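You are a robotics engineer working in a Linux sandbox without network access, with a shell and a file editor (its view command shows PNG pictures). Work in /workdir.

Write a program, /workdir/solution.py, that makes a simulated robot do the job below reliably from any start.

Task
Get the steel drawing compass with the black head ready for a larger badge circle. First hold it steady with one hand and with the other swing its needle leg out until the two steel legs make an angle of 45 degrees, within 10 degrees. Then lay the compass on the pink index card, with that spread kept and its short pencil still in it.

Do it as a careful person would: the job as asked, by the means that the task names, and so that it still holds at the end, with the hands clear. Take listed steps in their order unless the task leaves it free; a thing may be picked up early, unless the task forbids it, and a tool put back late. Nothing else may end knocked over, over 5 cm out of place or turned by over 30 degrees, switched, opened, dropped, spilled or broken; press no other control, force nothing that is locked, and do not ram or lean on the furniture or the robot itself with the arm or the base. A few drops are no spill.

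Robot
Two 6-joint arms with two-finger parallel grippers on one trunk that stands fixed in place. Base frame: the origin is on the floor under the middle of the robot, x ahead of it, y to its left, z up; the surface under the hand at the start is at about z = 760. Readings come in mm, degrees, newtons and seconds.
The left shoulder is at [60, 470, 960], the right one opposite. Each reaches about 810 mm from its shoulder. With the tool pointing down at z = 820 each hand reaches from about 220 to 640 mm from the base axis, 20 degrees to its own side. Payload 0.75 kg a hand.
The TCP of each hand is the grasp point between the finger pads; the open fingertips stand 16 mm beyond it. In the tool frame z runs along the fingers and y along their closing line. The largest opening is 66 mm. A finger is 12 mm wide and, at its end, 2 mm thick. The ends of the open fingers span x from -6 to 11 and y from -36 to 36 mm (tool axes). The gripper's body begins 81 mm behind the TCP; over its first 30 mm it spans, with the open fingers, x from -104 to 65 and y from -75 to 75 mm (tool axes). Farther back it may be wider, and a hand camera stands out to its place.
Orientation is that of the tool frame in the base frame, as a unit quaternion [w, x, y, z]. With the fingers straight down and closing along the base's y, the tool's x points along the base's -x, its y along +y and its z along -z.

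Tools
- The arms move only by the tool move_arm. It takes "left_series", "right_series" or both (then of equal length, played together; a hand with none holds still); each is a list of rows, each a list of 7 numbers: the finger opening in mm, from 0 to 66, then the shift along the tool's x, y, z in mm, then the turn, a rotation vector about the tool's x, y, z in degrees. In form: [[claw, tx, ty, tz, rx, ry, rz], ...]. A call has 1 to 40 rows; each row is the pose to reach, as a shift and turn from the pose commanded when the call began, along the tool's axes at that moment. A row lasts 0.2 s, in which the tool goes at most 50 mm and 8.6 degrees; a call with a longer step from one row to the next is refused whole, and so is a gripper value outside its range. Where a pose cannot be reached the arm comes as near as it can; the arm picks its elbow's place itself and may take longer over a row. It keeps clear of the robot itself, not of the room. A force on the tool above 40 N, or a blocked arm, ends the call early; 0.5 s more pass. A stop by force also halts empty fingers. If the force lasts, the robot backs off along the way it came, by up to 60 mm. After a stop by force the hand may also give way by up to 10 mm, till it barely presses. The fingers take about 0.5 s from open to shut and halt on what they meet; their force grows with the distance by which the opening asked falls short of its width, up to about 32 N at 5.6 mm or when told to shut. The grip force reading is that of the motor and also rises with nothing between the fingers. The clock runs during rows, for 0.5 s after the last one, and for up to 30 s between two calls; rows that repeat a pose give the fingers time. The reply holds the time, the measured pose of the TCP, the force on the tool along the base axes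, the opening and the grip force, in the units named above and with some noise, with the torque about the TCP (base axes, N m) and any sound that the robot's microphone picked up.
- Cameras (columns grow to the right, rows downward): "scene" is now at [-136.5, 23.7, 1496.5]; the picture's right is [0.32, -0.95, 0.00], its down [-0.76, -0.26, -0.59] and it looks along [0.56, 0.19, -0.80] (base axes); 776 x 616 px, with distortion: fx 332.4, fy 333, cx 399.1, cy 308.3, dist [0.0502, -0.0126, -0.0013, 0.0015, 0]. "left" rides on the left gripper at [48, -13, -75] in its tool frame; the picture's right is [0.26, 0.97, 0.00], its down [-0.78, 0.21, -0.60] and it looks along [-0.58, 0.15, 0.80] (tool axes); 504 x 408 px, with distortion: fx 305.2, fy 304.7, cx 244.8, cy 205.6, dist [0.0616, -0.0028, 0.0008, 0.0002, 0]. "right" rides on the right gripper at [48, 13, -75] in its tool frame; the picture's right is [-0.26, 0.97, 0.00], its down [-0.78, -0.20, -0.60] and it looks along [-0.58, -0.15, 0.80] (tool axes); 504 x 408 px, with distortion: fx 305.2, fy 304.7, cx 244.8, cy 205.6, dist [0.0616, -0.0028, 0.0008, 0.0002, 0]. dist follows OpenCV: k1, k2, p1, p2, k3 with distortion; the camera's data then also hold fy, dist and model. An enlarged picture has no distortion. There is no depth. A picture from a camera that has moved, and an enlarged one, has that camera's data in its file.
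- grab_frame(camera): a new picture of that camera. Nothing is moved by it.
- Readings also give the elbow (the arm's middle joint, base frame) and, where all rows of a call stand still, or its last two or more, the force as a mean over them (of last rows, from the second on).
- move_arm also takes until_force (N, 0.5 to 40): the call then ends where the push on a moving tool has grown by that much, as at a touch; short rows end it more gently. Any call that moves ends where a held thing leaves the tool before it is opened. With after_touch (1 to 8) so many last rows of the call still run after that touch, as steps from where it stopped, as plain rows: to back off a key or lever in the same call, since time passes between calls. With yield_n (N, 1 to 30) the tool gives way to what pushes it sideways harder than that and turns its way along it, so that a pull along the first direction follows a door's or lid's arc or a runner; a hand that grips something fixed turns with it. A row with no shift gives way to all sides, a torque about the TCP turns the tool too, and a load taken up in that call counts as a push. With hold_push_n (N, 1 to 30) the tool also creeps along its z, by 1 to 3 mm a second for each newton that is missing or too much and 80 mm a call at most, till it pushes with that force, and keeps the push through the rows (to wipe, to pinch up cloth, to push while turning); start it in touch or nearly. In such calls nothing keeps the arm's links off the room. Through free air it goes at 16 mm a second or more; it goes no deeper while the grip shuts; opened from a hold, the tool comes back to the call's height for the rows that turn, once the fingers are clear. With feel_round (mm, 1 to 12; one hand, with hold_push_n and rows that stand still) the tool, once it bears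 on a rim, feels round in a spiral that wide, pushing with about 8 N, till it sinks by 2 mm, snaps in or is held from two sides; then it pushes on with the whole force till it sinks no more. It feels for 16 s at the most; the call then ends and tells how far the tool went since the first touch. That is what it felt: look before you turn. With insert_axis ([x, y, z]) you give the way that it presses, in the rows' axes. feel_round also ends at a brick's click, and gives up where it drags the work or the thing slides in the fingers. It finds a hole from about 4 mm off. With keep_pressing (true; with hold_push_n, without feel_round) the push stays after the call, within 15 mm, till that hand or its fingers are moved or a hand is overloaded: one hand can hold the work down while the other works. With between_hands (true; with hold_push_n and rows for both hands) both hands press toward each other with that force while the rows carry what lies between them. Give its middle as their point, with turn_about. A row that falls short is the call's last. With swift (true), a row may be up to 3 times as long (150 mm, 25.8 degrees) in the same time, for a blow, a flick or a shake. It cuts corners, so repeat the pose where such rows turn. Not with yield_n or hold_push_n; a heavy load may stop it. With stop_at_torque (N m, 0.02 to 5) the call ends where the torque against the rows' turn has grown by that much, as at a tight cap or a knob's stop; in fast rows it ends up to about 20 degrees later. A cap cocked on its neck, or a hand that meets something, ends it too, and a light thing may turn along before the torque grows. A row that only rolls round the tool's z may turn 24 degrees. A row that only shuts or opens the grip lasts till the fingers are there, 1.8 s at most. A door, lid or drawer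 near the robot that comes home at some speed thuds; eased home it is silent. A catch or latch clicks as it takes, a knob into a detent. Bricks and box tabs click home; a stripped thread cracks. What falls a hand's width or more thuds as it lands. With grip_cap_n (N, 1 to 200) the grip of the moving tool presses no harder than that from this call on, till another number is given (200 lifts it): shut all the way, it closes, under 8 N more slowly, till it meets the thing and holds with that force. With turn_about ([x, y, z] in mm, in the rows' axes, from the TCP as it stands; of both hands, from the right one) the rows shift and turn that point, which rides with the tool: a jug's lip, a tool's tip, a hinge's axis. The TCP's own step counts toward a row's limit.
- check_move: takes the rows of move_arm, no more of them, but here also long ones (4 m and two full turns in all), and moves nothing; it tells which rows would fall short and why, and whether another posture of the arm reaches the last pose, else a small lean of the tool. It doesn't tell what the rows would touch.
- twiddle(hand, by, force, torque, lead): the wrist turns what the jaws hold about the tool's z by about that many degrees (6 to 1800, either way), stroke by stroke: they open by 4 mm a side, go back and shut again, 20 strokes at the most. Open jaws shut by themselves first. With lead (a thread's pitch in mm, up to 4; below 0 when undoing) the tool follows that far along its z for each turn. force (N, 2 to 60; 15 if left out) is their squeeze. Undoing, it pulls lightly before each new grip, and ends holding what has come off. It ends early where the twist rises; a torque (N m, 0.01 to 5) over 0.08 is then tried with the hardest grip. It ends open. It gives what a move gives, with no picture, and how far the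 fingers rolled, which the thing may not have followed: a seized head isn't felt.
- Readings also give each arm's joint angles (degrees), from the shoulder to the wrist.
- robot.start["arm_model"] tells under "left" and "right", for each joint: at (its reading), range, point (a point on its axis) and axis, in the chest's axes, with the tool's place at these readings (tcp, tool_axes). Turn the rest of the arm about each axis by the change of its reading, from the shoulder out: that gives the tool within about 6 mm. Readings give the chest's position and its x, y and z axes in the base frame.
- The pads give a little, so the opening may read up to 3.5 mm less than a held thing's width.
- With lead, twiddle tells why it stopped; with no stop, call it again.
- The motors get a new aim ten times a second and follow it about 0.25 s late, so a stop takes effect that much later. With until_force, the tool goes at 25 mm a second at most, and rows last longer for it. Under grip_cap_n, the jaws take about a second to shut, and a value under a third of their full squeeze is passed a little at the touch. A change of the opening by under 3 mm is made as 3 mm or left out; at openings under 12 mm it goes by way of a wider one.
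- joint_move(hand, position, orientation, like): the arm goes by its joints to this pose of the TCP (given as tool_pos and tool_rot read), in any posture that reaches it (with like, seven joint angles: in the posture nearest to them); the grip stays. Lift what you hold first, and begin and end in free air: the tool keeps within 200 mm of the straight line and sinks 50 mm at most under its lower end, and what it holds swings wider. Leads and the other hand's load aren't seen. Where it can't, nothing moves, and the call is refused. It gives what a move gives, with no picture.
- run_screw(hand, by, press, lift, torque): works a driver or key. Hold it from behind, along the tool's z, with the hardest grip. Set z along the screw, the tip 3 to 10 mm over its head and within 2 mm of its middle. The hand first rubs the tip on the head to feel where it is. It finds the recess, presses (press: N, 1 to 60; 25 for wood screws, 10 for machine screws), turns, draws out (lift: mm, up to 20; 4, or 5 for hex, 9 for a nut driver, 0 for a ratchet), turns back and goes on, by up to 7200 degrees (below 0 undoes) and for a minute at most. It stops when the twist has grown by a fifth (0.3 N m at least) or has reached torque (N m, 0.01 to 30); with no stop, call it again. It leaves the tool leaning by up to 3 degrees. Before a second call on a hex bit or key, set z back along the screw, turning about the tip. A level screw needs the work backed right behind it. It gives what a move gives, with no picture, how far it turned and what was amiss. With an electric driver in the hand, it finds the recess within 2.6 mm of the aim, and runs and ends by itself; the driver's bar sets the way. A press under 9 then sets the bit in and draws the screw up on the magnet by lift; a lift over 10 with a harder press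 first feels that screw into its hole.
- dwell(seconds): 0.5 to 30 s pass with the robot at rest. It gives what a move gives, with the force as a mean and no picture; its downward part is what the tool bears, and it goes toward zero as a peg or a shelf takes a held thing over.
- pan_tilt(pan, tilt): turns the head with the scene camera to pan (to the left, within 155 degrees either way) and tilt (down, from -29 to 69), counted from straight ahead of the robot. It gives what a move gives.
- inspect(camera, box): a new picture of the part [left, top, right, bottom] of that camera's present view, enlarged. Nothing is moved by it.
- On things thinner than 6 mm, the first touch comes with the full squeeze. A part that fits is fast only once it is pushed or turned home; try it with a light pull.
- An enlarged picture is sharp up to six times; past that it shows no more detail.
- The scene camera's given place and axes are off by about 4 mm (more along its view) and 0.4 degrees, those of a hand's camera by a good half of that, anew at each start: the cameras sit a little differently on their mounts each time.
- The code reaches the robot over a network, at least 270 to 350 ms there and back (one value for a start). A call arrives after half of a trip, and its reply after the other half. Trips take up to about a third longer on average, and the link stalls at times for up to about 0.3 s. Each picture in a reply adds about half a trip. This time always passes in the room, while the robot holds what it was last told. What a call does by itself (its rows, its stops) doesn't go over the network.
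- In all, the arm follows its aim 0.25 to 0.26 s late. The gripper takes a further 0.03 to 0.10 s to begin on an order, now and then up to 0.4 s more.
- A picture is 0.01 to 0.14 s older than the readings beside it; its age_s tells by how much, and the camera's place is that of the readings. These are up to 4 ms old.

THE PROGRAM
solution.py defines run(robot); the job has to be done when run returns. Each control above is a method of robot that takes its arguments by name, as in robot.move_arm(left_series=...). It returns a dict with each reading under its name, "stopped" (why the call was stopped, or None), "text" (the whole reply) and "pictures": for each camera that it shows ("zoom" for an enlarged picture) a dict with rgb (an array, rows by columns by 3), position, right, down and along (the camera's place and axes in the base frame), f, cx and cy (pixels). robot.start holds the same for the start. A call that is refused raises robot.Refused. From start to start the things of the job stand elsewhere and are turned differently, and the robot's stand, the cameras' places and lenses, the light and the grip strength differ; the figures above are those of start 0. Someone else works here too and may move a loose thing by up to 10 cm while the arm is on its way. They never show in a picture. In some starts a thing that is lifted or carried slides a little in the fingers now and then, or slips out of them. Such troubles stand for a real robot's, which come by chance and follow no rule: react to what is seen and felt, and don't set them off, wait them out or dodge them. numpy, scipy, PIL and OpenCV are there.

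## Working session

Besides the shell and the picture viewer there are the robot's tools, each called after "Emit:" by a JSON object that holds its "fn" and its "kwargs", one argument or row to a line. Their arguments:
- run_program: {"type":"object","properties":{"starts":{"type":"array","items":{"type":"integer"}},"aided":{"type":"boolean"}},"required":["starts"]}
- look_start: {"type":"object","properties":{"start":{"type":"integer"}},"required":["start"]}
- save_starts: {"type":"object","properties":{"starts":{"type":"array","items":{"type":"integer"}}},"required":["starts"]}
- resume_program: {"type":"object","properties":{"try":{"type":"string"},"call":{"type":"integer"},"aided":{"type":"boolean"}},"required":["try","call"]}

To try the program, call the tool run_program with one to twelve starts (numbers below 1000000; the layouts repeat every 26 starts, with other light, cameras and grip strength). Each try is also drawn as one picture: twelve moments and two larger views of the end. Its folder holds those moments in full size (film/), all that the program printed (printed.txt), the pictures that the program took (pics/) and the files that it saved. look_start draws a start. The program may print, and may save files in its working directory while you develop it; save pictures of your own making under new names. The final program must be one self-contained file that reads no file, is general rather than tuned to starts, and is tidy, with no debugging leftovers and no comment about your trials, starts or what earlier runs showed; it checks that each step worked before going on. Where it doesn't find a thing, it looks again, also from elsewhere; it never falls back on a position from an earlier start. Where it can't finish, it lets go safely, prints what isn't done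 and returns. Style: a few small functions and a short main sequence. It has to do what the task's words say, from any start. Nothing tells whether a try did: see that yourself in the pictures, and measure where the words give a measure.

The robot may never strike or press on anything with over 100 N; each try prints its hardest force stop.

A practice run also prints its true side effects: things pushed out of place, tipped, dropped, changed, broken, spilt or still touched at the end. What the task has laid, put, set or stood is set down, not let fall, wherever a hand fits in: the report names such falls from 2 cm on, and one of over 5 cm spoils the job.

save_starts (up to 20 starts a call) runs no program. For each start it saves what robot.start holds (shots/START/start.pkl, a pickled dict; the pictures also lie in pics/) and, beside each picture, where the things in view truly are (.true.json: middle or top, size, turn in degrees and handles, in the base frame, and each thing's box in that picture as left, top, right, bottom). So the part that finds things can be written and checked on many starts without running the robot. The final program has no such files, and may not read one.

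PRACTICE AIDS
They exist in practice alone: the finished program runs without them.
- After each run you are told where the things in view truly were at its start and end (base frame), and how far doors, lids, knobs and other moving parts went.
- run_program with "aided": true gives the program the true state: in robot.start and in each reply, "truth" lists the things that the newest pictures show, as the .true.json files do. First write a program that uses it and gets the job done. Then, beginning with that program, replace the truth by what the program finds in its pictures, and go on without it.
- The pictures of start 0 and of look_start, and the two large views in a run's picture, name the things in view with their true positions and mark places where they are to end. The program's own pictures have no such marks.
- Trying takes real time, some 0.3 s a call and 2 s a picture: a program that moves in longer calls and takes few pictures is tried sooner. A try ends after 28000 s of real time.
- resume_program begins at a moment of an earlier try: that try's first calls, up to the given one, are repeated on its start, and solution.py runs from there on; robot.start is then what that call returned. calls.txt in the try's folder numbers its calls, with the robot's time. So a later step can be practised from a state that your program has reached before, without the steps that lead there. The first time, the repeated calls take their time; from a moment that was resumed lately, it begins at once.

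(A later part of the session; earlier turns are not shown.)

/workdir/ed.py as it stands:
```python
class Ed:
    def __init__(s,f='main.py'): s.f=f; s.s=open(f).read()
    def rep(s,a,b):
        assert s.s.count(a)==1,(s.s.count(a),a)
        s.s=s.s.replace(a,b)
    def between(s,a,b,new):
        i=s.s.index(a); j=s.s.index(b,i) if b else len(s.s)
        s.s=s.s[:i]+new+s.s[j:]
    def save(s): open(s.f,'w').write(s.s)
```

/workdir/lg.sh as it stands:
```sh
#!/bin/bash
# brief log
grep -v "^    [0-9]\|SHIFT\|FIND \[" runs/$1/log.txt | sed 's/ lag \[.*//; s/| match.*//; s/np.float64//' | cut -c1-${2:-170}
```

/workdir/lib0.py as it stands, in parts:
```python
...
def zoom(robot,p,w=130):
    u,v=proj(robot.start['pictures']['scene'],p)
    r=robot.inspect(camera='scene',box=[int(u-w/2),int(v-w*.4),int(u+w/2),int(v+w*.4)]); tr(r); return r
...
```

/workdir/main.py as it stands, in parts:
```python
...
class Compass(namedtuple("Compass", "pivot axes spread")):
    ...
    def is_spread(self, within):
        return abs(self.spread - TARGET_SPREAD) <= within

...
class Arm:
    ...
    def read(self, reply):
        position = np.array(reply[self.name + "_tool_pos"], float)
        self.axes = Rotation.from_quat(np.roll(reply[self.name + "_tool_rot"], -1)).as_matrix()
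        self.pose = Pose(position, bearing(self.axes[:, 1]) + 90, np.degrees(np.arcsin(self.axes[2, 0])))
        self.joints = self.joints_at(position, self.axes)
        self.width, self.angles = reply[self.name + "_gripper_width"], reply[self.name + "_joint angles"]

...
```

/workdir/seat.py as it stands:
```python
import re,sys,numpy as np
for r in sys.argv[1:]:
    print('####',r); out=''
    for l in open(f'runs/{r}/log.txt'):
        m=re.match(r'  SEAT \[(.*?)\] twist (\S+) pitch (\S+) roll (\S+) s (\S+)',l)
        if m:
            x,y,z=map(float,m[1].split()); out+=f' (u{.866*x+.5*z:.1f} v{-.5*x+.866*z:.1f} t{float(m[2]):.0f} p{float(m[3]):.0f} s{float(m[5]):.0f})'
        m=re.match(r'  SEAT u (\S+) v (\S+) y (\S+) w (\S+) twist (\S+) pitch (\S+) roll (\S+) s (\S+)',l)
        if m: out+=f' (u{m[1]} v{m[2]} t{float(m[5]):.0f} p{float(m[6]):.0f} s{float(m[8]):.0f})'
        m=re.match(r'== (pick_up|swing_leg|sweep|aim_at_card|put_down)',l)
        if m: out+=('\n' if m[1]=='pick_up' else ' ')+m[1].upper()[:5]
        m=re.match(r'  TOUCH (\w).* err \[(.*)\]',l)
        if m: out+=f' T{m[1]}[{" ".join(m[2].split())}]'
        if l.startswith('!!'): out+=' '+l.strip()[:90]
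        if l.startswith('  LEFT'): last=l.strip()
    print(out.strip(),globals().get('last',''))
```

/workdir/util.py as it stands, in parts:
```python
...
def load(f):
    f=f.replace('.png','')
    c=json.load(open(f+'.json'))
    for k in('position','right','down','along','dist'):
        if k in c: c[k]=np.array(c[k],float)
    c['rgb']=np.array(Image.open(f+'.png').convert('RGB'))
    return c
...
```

Emit:
{"fn": "run_program", "kwargs": {
  "starts": [25,4,84]
}}

```text
start 25: the program ran to its end; ended at 143 s after 98 calls; force stops 0; side effects: none; picture: runs/019_start25/film.png
truly, at the start (base frame, mm): drawing compass middle [412.0, 57.0, 765.0], turned -90.0 degrees; compass needle leg middle [419.0, 77.0, 764.0], turned to 23.6 degrees (shut 6.0, open 90.0); index card middle [366.0, -125.0, 761.0], turned 71.0 degrees; compass clamp nut middle [438.0, 31.0, 766.0], turned to 0.0 degrees (shut 0.0, open 180.0); short pencil middle [424.0, 44.0, 766.0], turned -15.0 degrees; compass head middle [380.0, 80.0, 765.0], turned to 11.8 degrees (shut 0.0, open 48.0); large paper disc middle [525.0, -285.0, 760.0], its own corners [[497.0, -257.0, 760.0], [497.0, -313.0, 760.0], [553.0, -313.0, 760.0], [554.0, -256.0, 760.0]], 100% lying open; steel ruler middle [611.0, -66.0, 760.0], turned -90.0 degrees; drawing sheet middle [588.0, 318.0, 760.0], its own corners [[487.0, 469.0, 760.0], [479.0, 172.0, 760.0], [689.0, 167.0, 760.0], [697.0, 464.0, 760.0]], 100% lying open; medium paper disc middle [520.0, -375.0, 760.0], its own corners [[493.0, -362.0, 760.0], [507.0, -402.0, 760.0], [547.0, -388.0, 760.0], [533.0, -348.0, 760.0]], 100% lying open; large paper disc middle [645.0, -300.0, 760.0], its own corners [[612.0, -277.0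, 760.0], [622.0, -332.0, 760.0], [678.0, -323.0, 760.0], [668.0, -267.0, 760.0]], 100% lying open
truly, at the end (base frame, mm): drawing compass middle [428.0, -116.0, 767.0], turned -159.0 degrees; compass needle leg middle [464.0, -108.0, 766.0], turned to 46.6 degrees (shut 6.0, open 90.0); index card middle [450.0, -122.0, 761.0], turned 71.0 degrees; medium paper disc middle [520.0, -375.0, 760.0], its own corners [[493.0, -362.0, 760.0], [507.0, -402.0, 760.0], [547.0, -388.0, 760.0], [533.0, -348.0, 760.0]], 100% lying open; small paper disc middle [515.0, -447.0, 760.0], its own corners [[496.0, -445.0, 760.0], [513.0, -467.0, 760.0], [535.0, -449.0, 760.0], [517.0, -427.0, 760.0]], 100% lying open; large paper disc middle [525.0, -285.0, 760.0], its own corners [[497.0, -257.0, 760.0], [497.0, -313.0, 760.0], [553.0, -313.0, 760.0], [554.0, -256.0, 760.0]], 100% lying open; ribbon middle [545.0, -523.0, 761.0], its own corners [[488.0, -510.0, 760.0], [489.0, -531.0, 760.0], [602.0, -534.0, 760.0], [600.0, -513.0, 760.0]], 100% lying open; drawing sheet middle [588.0, 318.0, 760.0], its own corners [[487.0, 469.0, 760.0], [479.0, 172.0, 760.0], [689.0, 167.0, 760.0], [697.0, 464.0, 760.0]], 100% lying open; compass clamp nut middle [414.0, -149.0, 768.0], turned to 0.0 degrees (shut 0.0, open 180.0); short pencil middle [420.0, -132.0, 768.0], turned -84.0 degrees; ribbon middle [550.0, -575.0, 761.0], its own corners [[494.0, -559.0, 760.0], [495.0, -580.0, 760.0], [606.0, -591.0, 760.0], [606.0, -569.0, 760.0]], 100% lying open; safety pin middle [635.0, -420.0, 761.0], turned -55.0 degrees; paper offcut middle [540.0, 600.0, 760.0], its own corners [[513.0, 629.0, 760.0], [545.0, 561.0, 760.0], [567.0, 571.0, 760.0], [535.0, 639.0, 760.0]], 100% lying open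; large paper disc middle [645.0, -300.0, 760.0], its own corners [[612.0, -277.0, 760.0], [622.0, -332.0, 760.0], [678.0, -323.0, 760.0], [668.0, -267.0, 760.0]], 100% lying open; ribbon middle [556.0, -627.0, 761.0], its own corners [[501.0, -607.0, 760.0], [500.0, -628.0, 761.0], [611.0, -645.0, 760.0], [612.0, -625.0, 760.0]], 100% lying open; compass head middle [439.0, -78.0, 768.0], turned to 23.3 degrees (shut 0.0, open 48.0)
truly, parts that move: compass needle leg turns from 6 (shut) to 90 (open) degrees: 23.6 at the start, 23.6 to 46.7 on the way, 46.6 at the end; compass clamp nut turns from 0 (shut) to 180 (open) degrees: 0 at the start, 0 to 0 on the way, 0 at the end; compass head turns from 0 (shut) to 48 (open) degrees: 11.8 at the start, 11.8 to 23.3 on the way, 23.3 at the end; glue stick knob turns from 0 (shut) to 180 (open) degrees: -0 at the start, -0 to -0 on the way, -0 at the end
Done: the compass lies on the card, spread to 43 degrees.

start 4: the program ran to its end; ended at 146 s after 101 calls; force stops 0; side effects: none; picture: runs/019_start4/film.png
truly, at the start (base frame, mm): drawing compass middle [412.0, 7.0, 765.0], turned -90.0 degrees; compass needle leg middle [419.0, 27.0, 764.0], turned to 23.6 degrees (shut 6.0, open 90.0); index card middle [419.0, -183.0, 761.0], turned -121.0 degrees; compass clamp nut middle [438.0, -19.0, 766.0], turned to 0.0 degrees (shut 0.0, open 180.0); short pencil middle [424.0, -6.0, 766.0], turned -15.0 degrees; compass head middle [380.0, 30.0, 765.0], turned to 11.8 degrees (shut 0.0, open 48.0); large paper disc middle [525.0, -335.0, 760.0], its own corners [[497.0, -307.0, 760.0], [497.0, -363.0, 760.0], [553.0, -363.0, 760.0], [554.0, -307.0, 760.0]], 100% lying open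; steel ruler middle [611.0, -116.0, 760.0], turned -90.0 degrees; medium paper disc middle [520.0, -425.0, 760.0], its own corners [[493.0, -412.0, 760.0], [507.0, -452.0, 760.0], [547.0, -438.0, 760.0], [533.0, -398.0, 760.0]], 100% lying open; large paper disc middle [645.0, -350.0, 760.0], its own corners [[612.0, -327.0, 760.0], [622.0, -382.0, 760.0], [677.0, -373.0, 760.0], [668.0, -317.0, 760.0]], 100% lying open; drawing sheet middle [588.0, 268.0, 760.0], its own corners [[487.0, 419.0, 760.0], [479.0, 122.0, 760.0], [689.0, 117.0, 760.0], [697.0, 414.0, 760.0]], 100% lying open; glue cap middle [770.0, -180.0, 838.0], turned -90.0 degrees; small paper disc middle [515.0, -497.0, 760.0], its own corners [[495.0, -495.0, 760.0], [513.0, -517.0, 760.0], [535.0, -499.0, 760.0], [517.0, -477.0, 760.0]], 100% lying open; pen cap middle [740.0, -86.0, 765.0], turned 2.0 degrees; glue stick middle [770.0, -180.0, 803.0], turned -90.0 degrees; sketch pen middle [737.0, -29.0, 765.0], turned 2.0 degrees
truly, at the end (base frame, mm): drawing compass middle [433.0, -193.0, 767.0], turned -29.0 degrees; compass needle leg middle [405.0, -171.0, 766.0], turned to 44.9 degrees (shut 6.0, open 90.0); index card middle [418.0, -184.0, 761.0], turned -121.0 degrees; medium paper disc middle [520.0, -425.0, 760.0], its own corners [[493.0, -412.0, 760.0], [507.0, -452.0, 760.0], [547.0, -438.0, 760.0], [533.0, -398.0, 760.0]], 100% lying open; large paper disc middle [525.0, -335.0, 760.0], its own corners [[497.0, -307.0, 760.0], [497.0, -363.0, 760.0], [553.0, -363.0, 760.0], [554.0, -307.0, 760.0]], 100% lying open; compass head middle [396.0, -210.0, 768.0], turned to 22.4 degrees (shut 0.0, open 48.0); small paper disc middle [515.0, -497.0, 760.0], its own corners [[495.0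, -495.0, 760.0], [513.0, -517.0, 760.0], [535.0, -499.0, 760.0], [517.0, -477.0, 760.0]], 100% lying open; short pencil middle [450.0, -189.0, 768.0], turned 47.0 degrees; compass clamp nut middle [467.0, -183.0, 768.0], turned to 0.0 degrees (shut 0.0, open 180.0); paper offcut middle [540.0, 550.0, 760.0], its own corners [[513.0, 579.0, 760.0], [545.0, 511.0, 760.0], [567.0, 521.0, 760.0], [535.0, 589.0, 760.0]], 100% lying open; drawing sheet middle [588.0, 268.0, 760.0], its own corners [[487.0, 419.0, 760.0], [479.0, 122.0, 760.0], [689.0, 117.0, 760.0], [697.0, 414.0, 760.0]], 100% lying open; ribbon middle [545.0, -573.0, 761.0], its own corners [[487.0, -560.0, 760.0], [489.0, -581.0, 760.0], [602.0, -584.0, 760.0], [600.0, -563.0, 760.0]], 100% lying open; large paper disc middle [645.0, -350.0, 760.0], its own corners [[612.0, -327.0, 760.0], [622.0, -382.0, 760.0], [677.0, -373.0, 760.0], [668.0, -317.0, 760.0]], 100% lying open; safety pin middle [635.0, -470.0, 761.0], turned -55.0 degrees; paper offcut middle [635.0, 535.0, 760.0], its own corners [[647.0, 565.0, 760.0], [603.0, 528.0, 760.0], [623.0, 504.0, 760.0], [667.0, 542.0, 760.0]], 100% lying open; ribbon middle [550.0, -625.0, 761.0], its own corners [[494.0, -609.0, 760.0], [495.0, -630.0, 760.0], [606.0, -641.0, 760.0], [606.0, -619.0, 760.0]], 100% lying open
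truly, parts that move: compass needle leg turns from 6 (shut) to 90 (open) degrees: 23.6 at the start, 23.6 to 45.7 on the way, 44.9 at the end; compass clamp nut turns from 0 (shut) to 180 (open) degrees: 0 at the start, 0 to 0 on the way, 0 at the end; compass head turns from 0 (shut) to 48 (open) degrees: 11.8 at the start, 11.8 to 22.9 on the way, 22.4 at the end
Done: the compass lies on the card, spread to 45 degrees.

start 84: the program ran to its end; ended at 195 s after 147 calls; force stops 0; side effects: none; picture: runs/019_start84/film.png
truly, at the start (base frame, mm): drawing compass middle [534.0, 685.0, 765.0], turned -45.0 degrees; index card middle [679.0, 430.0, 761.0], turned -136.0 degrees; compass head middle [495.0, 679.0, 765.0], turned to 11.8 degrees (shut 0.0, open 48.0); short pencil middle [552.0, 685.0, 766.0], turned 30.0 degrees
truly, at the end (base frame, mm): drawing compass middle [681.0, 424.0, 767.0], turned -58.0 degrees; compass needle leg middle [668.0, 457.0, 766.0], turned to 44.8 degrees (shut 6.0, open 90.0); index card middle [679.0, 430.0, 761.0], turned -136.0 degrees; compass head middle [641.0, 427.0, 768.0], turned to 22.4 degrees (shut 0.0, open 48.0); short pencil middle [699.0, 420.0, 768.0], turned 17.0 degrees; compass clamp nut middle [717.0, 417.0, 768.0], turned to 0.0 degrees (shut 0.0, open 180.0)
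truly, parts that move: compass head turns from 0 (shut) to 48 (open) degrees: 11.8 at the start, 11.6 to 23.2 on the way, 22.4 at the end; compass clamp nut turns from 0 (shut) to 180 (open) degrees: 0 at the start, 0 to 0 on the way, 0 at the end; compass needle leg turns from 6 (shut) to 90 (open) degrees: 23.6 at the start, 23.3 to 46.3 on the way, 44.8 at the end; left table drawer slides from 0 (shut) to 300 (open) mm: 0 at the start, 0 to 0 on the way, 0 at the end; right table drawer slides from 0 (shut) to 300 (open) mm: 0 at the start, 0 to 0 on the way, 0 at the end
Done: the compass lies on the card, spread to 43 degrees.
```

```bash
cd /workdir; python seat.py 019_start25 019_start4 019_start84 | cut -c1-400; ./lg.sh 019_start25 150 | grep -A30 aim_at_card | grep -v SEAT; ls runs/019_start25/pics | tail -3; grep -A2 "== swing_leg" runs/019_start84/log.txt | cut -c1-100;  ./lg.sh 019_start84 120 | grep -A3 "== swing_leg"
```

```text
#### 019_start25
PICK_ Tl[0.2 1.3 4.6] (u10.2 v13.9 t-1 p-8 s20) (u10.1 v12.9 t2 p-7 s20) SWING (u10.7 v12.4 t0 p-6 s20) SWEEP (u10.8 v11.9 t-0 p-6 s35) (u10.9 v11.6 t-1 p-6 s44) (u10.8 v11.6 t-1 p-6 s44) AIM_A (u11.2 v11.4 t-1 p-5 s44) (u11.2 v11.5 t-1 p-5 s44) PUT_D Tl[-1.5 1.9 -5.1] LEFT None overhang 6.0
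#### 019_start4
PICK_ Tr[1.1 -0.1 3.3] (u8.7 v12.6 t7 p-4 s20) (u9.0 v11.5 t2 p-3 s20) SWING (u9.3 v12.1 t1 p-3 s20) SWEEP (u9.3 v12.3 t-0 p-2 s30) (u9.6 v12.1 t-1 p-2 s41) (u9.7 v12.4 t-1 p-2 s43) (u9.7 v12.6 t-2 p-2 s44) (u9.7 v12.0 t-2 p-2 s43) AIM_A (u10.4 v11.5 t-2 p-3 s43) PUT_D Tr[2.2 -5. -3.4] LEFT None overhang 8.3
#### 019_start84
PICK_ Tl[0. -0.5 3.9] (u10.1 v13.3 t13 p-5 s20) (u12.2 v11.7 t1 p-3 s20) Tl[-1.8 0.4 3.5] (u10.5 v11.4 t0 p-3 s20) (u12.4 v11.3 t2 p-3 s20) Tl[0.5 1.8 3.6] (u6.7 v11.0 t2 p-3 s20) (u7.0 v10.6 t3 p-3 s20) SWING (u7.6 v11.3 t-0 p-2 s20) SWEEP (u7.6 v11.0 t0 p-1 s27) (u7.8 v10.6 t-2 p0 s37) (u8.1 v10.5 t-3 p1 s40) (u8.2 v10.8 t-4 p1 s42) (u8.3 v10.3 t-3 p2 s42) SWEEP (u8.3 v10.5 t-3 p2 s41) (u8.3 v10
== aim_at_card call 62 t 87.1
  CARD 063_scene None
  go left [400.  240.  810.1] yaw 145.9 lean 30.0 err [ 0.3 -0.6  0. ]
  go left [368.6 -82.2 809.4] yaw -95.0 lean 30.0 err [-0.3 -1.2  0.6]
  FIT 069_left piv [367.8 -94.8 798.6] h -93.4 up [-1.1  5.8] s 44.2 | 1.00 0.00 1.00 1.00 0.00 0.71 0.90 0.72 
  CARD 071_left Card(centre=array([ 437. , -139. ,  762.8]), yaw=(67.5))
  go left [420.  -87.6 809.2] yaw -73.6 lean 30.0 err [-0.9 -2.   1. ]
  FIT 074_left piv [ 423.2 -100.6  798.7] h -72.7 up [-2.3  5.2] s 43.9 | 1.00 0.00 0.97 1.00 0.00 0.86 1.00 0.72 
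  CARD 076_left Card(centre=array([ 442. , -131. ,  762.8]), yaw=(66.0))
== put_down call 76 t 111.8
  go left [429.4 -79.8 809.3] yaw -79.1 lean 30.0 err [ 0.6 -0.3 -0.2]
  TOUCH left [429.4 -79.8 779.3] yaw -79.1 lean 30.0 err [-1.5  1.9 -5.1]
== survey call 91 t 128.8
== clear_hands call 91 t 128.8
  CARD 097_scene Card(centre=array([ 455., -124.,  760.]), yaw=(71.5))
  FIT 098_zoom piv [444.2 -83.3 764.9] h -77.6 up [-0.5  0.7] s 43.1 | 1.00 1.00 1.00 0.95 0.25 0.07 0.90 0.94 
  LEFT None overhang 6.0
  LEFT None overhang 6.0
END 98 141.1
117_scene.png
118_zoom.json
118_zoom.png
== swing_leg call 53 t 70.4
    54 76.1 ml [519.6  69.9 803.2] q [  45   46   74  -23   35 -139] F [-15  16   3] w 15.7  
    55 78.6 ml [ 347.2 -116.5  803.7] q [  68   56   54  -20   45 -141] F [-10  27   3] w 15.7  
== swing_leg call 53 t 70.4
  go left [ 344.4 -120.9  807.5] yaw -41.7 lean 30.0 err [ 0.3 -0.2 -2.5]
  FIT 058_left piv [ 349.5 -126.1  793.3] h -41.8 up [-2.8 -0.2] s 19.5 | 0.96 0.00 1.00 1.00 0.00 0.36 0.90 0.17 
  SEAT u 7.6 v 11.3 y -0.3 w 15.7 twist -0.0 pitch -1.9 roll 2.0 s 19.5
```

View /workdir/runs/019_start84/film.png

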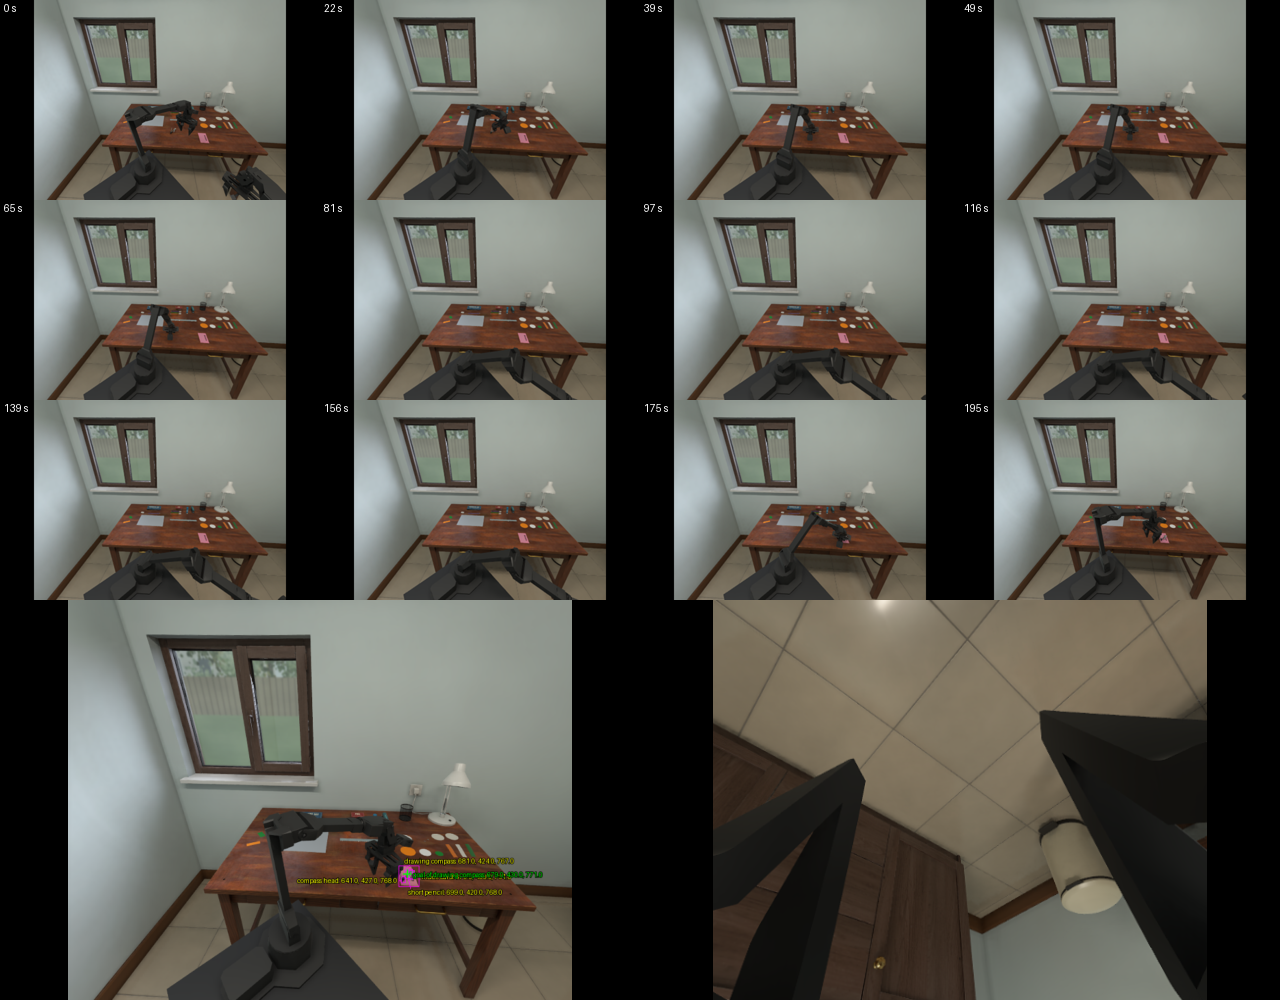

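```bash
cd /workdir; python - <<'E'
from PIL import Image
import glob
fs=[sorted(glob.glob(f'runs/{r}/pics/*zoom.png'))[-1] for r in('019_start25','019_start4','019_start84')]
out=Image.new('RGB',(1260,330))
for i,f in enumerate(fs):
    im=Image.open(f); w,h=im.size; out.paste(im.crop((w//2-210,h//2-165,w//2+210,h//2+165)),(420*i,0))
out.save('/tmp/z.png')
E
python seat.py 019_start84 | cut -c380-900; ./lg.sh 019_start4 150 | grep -A30 aim_at_card | grep -v SEAT
```

```text
t-3 p2 s41) (u8.3 v10.8 t-3 p2 s41) (u8.1 v11.0 t-3 p2 s41) (u8.1 v11.1 t-4 p2 s42) (u8.4 v10.8 t-4 p2 s44) (u8.5 v10.8 t-4 p3 s44) (u8.4 v10.5 t-4 p3 s43) AIM_A (u14.2 v12.9 t-2 p7 s42) PUT_D Tl[2.7 -0.6 1.4] LEFT None overhang -0.3
== aim_at_card call 66 t 93.1
  CARD 067_scene None
  go right [ 400.  -240.   812.7] yaw -145.9 lean 30.0 err [2.7 1.1 0.6]
  go right [ 393.9 -206.4  811.5] yaw 54.1 lean 30.0 err [-0.8 -0.2  3.8]
  FIT 073_right piv [ 398.9 -198.4  803.8] h 55.8 up [-2.4 -2. ] s 43.1 | 0.97 0.00 1.00 0.96 0.00 0.71 0.90 0.56 
  CARD 075_right Card(centre=array([ 415. , -179. ,  764.5]), yaw=(61.5))
== put_down call 75 t 111.9
  go right [ 387.1 -204.7  811. ] yaw 55.8 lean 30.0 err [-1.  -0.5 -0.2]
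  TOUCH right [ 387.1 -204.7  781. ] yaw 55.8 lean 30.0 err [ 2.2 -5.  -3.4]
== survey call 94 t 132.9
== clear_hands call 94 t 132.9
  CARD 100_scene Card(centre=array([ 419., -182.,  760.]), yaw=(60.0))
  FIT 101_zoom piv [ 399.5 -206.8  764.9] h 54.8 up [0.  0.1] s 44.7 | 1.00 1.00 0.92 0.98 0.50 0.21 0.50 0.94 
  LEFT None overhang 8.3
  LEFT None overhang 8.3
END 101 144.4
```

View /tmp/z.png

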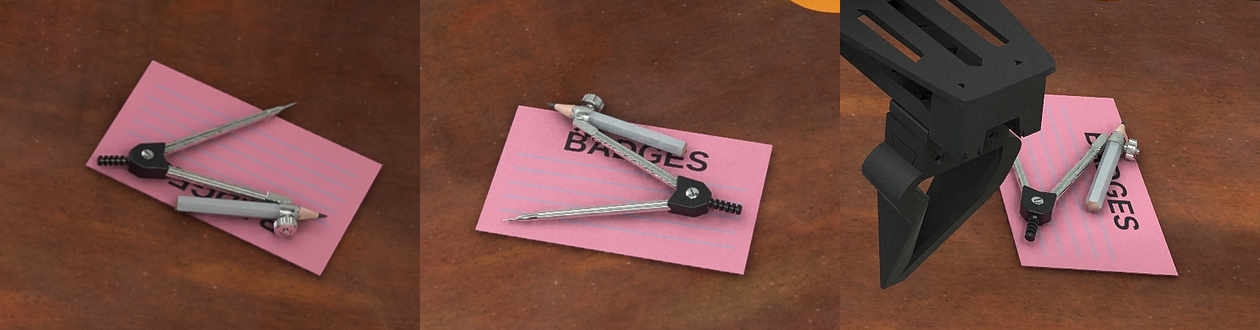

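```bash
cd /workdir; python - <<'E'
from ed import Ed
e=Ed()
e.rep("holder.load.spread) > 1.5 and","holder.load.spread) > 2.5 and")
e.rep("if compass.is_spread(3):","if compass.is_spread(5):")
e.save()
E
cp main.py solution.py; awk 'length>120{print FILENAME": "FNR" too long"}' solution.py; wc -l solution.py; python -m pyflakes solution.py 2>&1 | head -3; python - <<'E'
import ast,re
s=open('/workdir/solution.py').read(); t=ast.parse(s)
names=[n.name for n in ast.walk(t) if isinstance(n,(ast.FunctionDef,ast.ClassDef))]+[x.id for n in t.body if isinstance(n,ast.Assign) for tg in n.targets for x in ast.walk(tg) if isinstance(x,ast.Name)]
print('used once only:',[n for n in names if len(re.findall(r'\b'+n+r'\b',s))<2])
print('file or truth use:',re.findall(r'\bopen\(|truth|pickle|imread',s))
E
grep -n "#" solution.py | grep -v -- "-----" | cut -c1-130
```

```text
815 solution.py
python3.13: No module named pyflakes
used once only: ['run', '__init__']
file or truth use: []
21:SEAT = np.array([3.8, 0.0, 13.0])  # the hinge in the tool frame when the fingers leave the legs free to swing
27:# The compass lies in its own x-y plane: hinge at the origin, legs along x, needle leg towards y.
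28:# A part is a tapered bar from (x, y, half width) to (x, y, half width), round unless it has a
29:# half height. Its side tells which leg it swings with.
47:# The robot: link lengths, two edges of a shut finger and the gripper's corners (tool frame).
306:    glare = 0.0  # how much wider the bright parts look than they are
374:        self.lag = np.zeros((3, 6))  # how far each joint trails its aim when rising [1] and falling [-1]
375:        self.caution = 0.0  # extra slack asked of new plans once a goal has turned out to be out of reach
```

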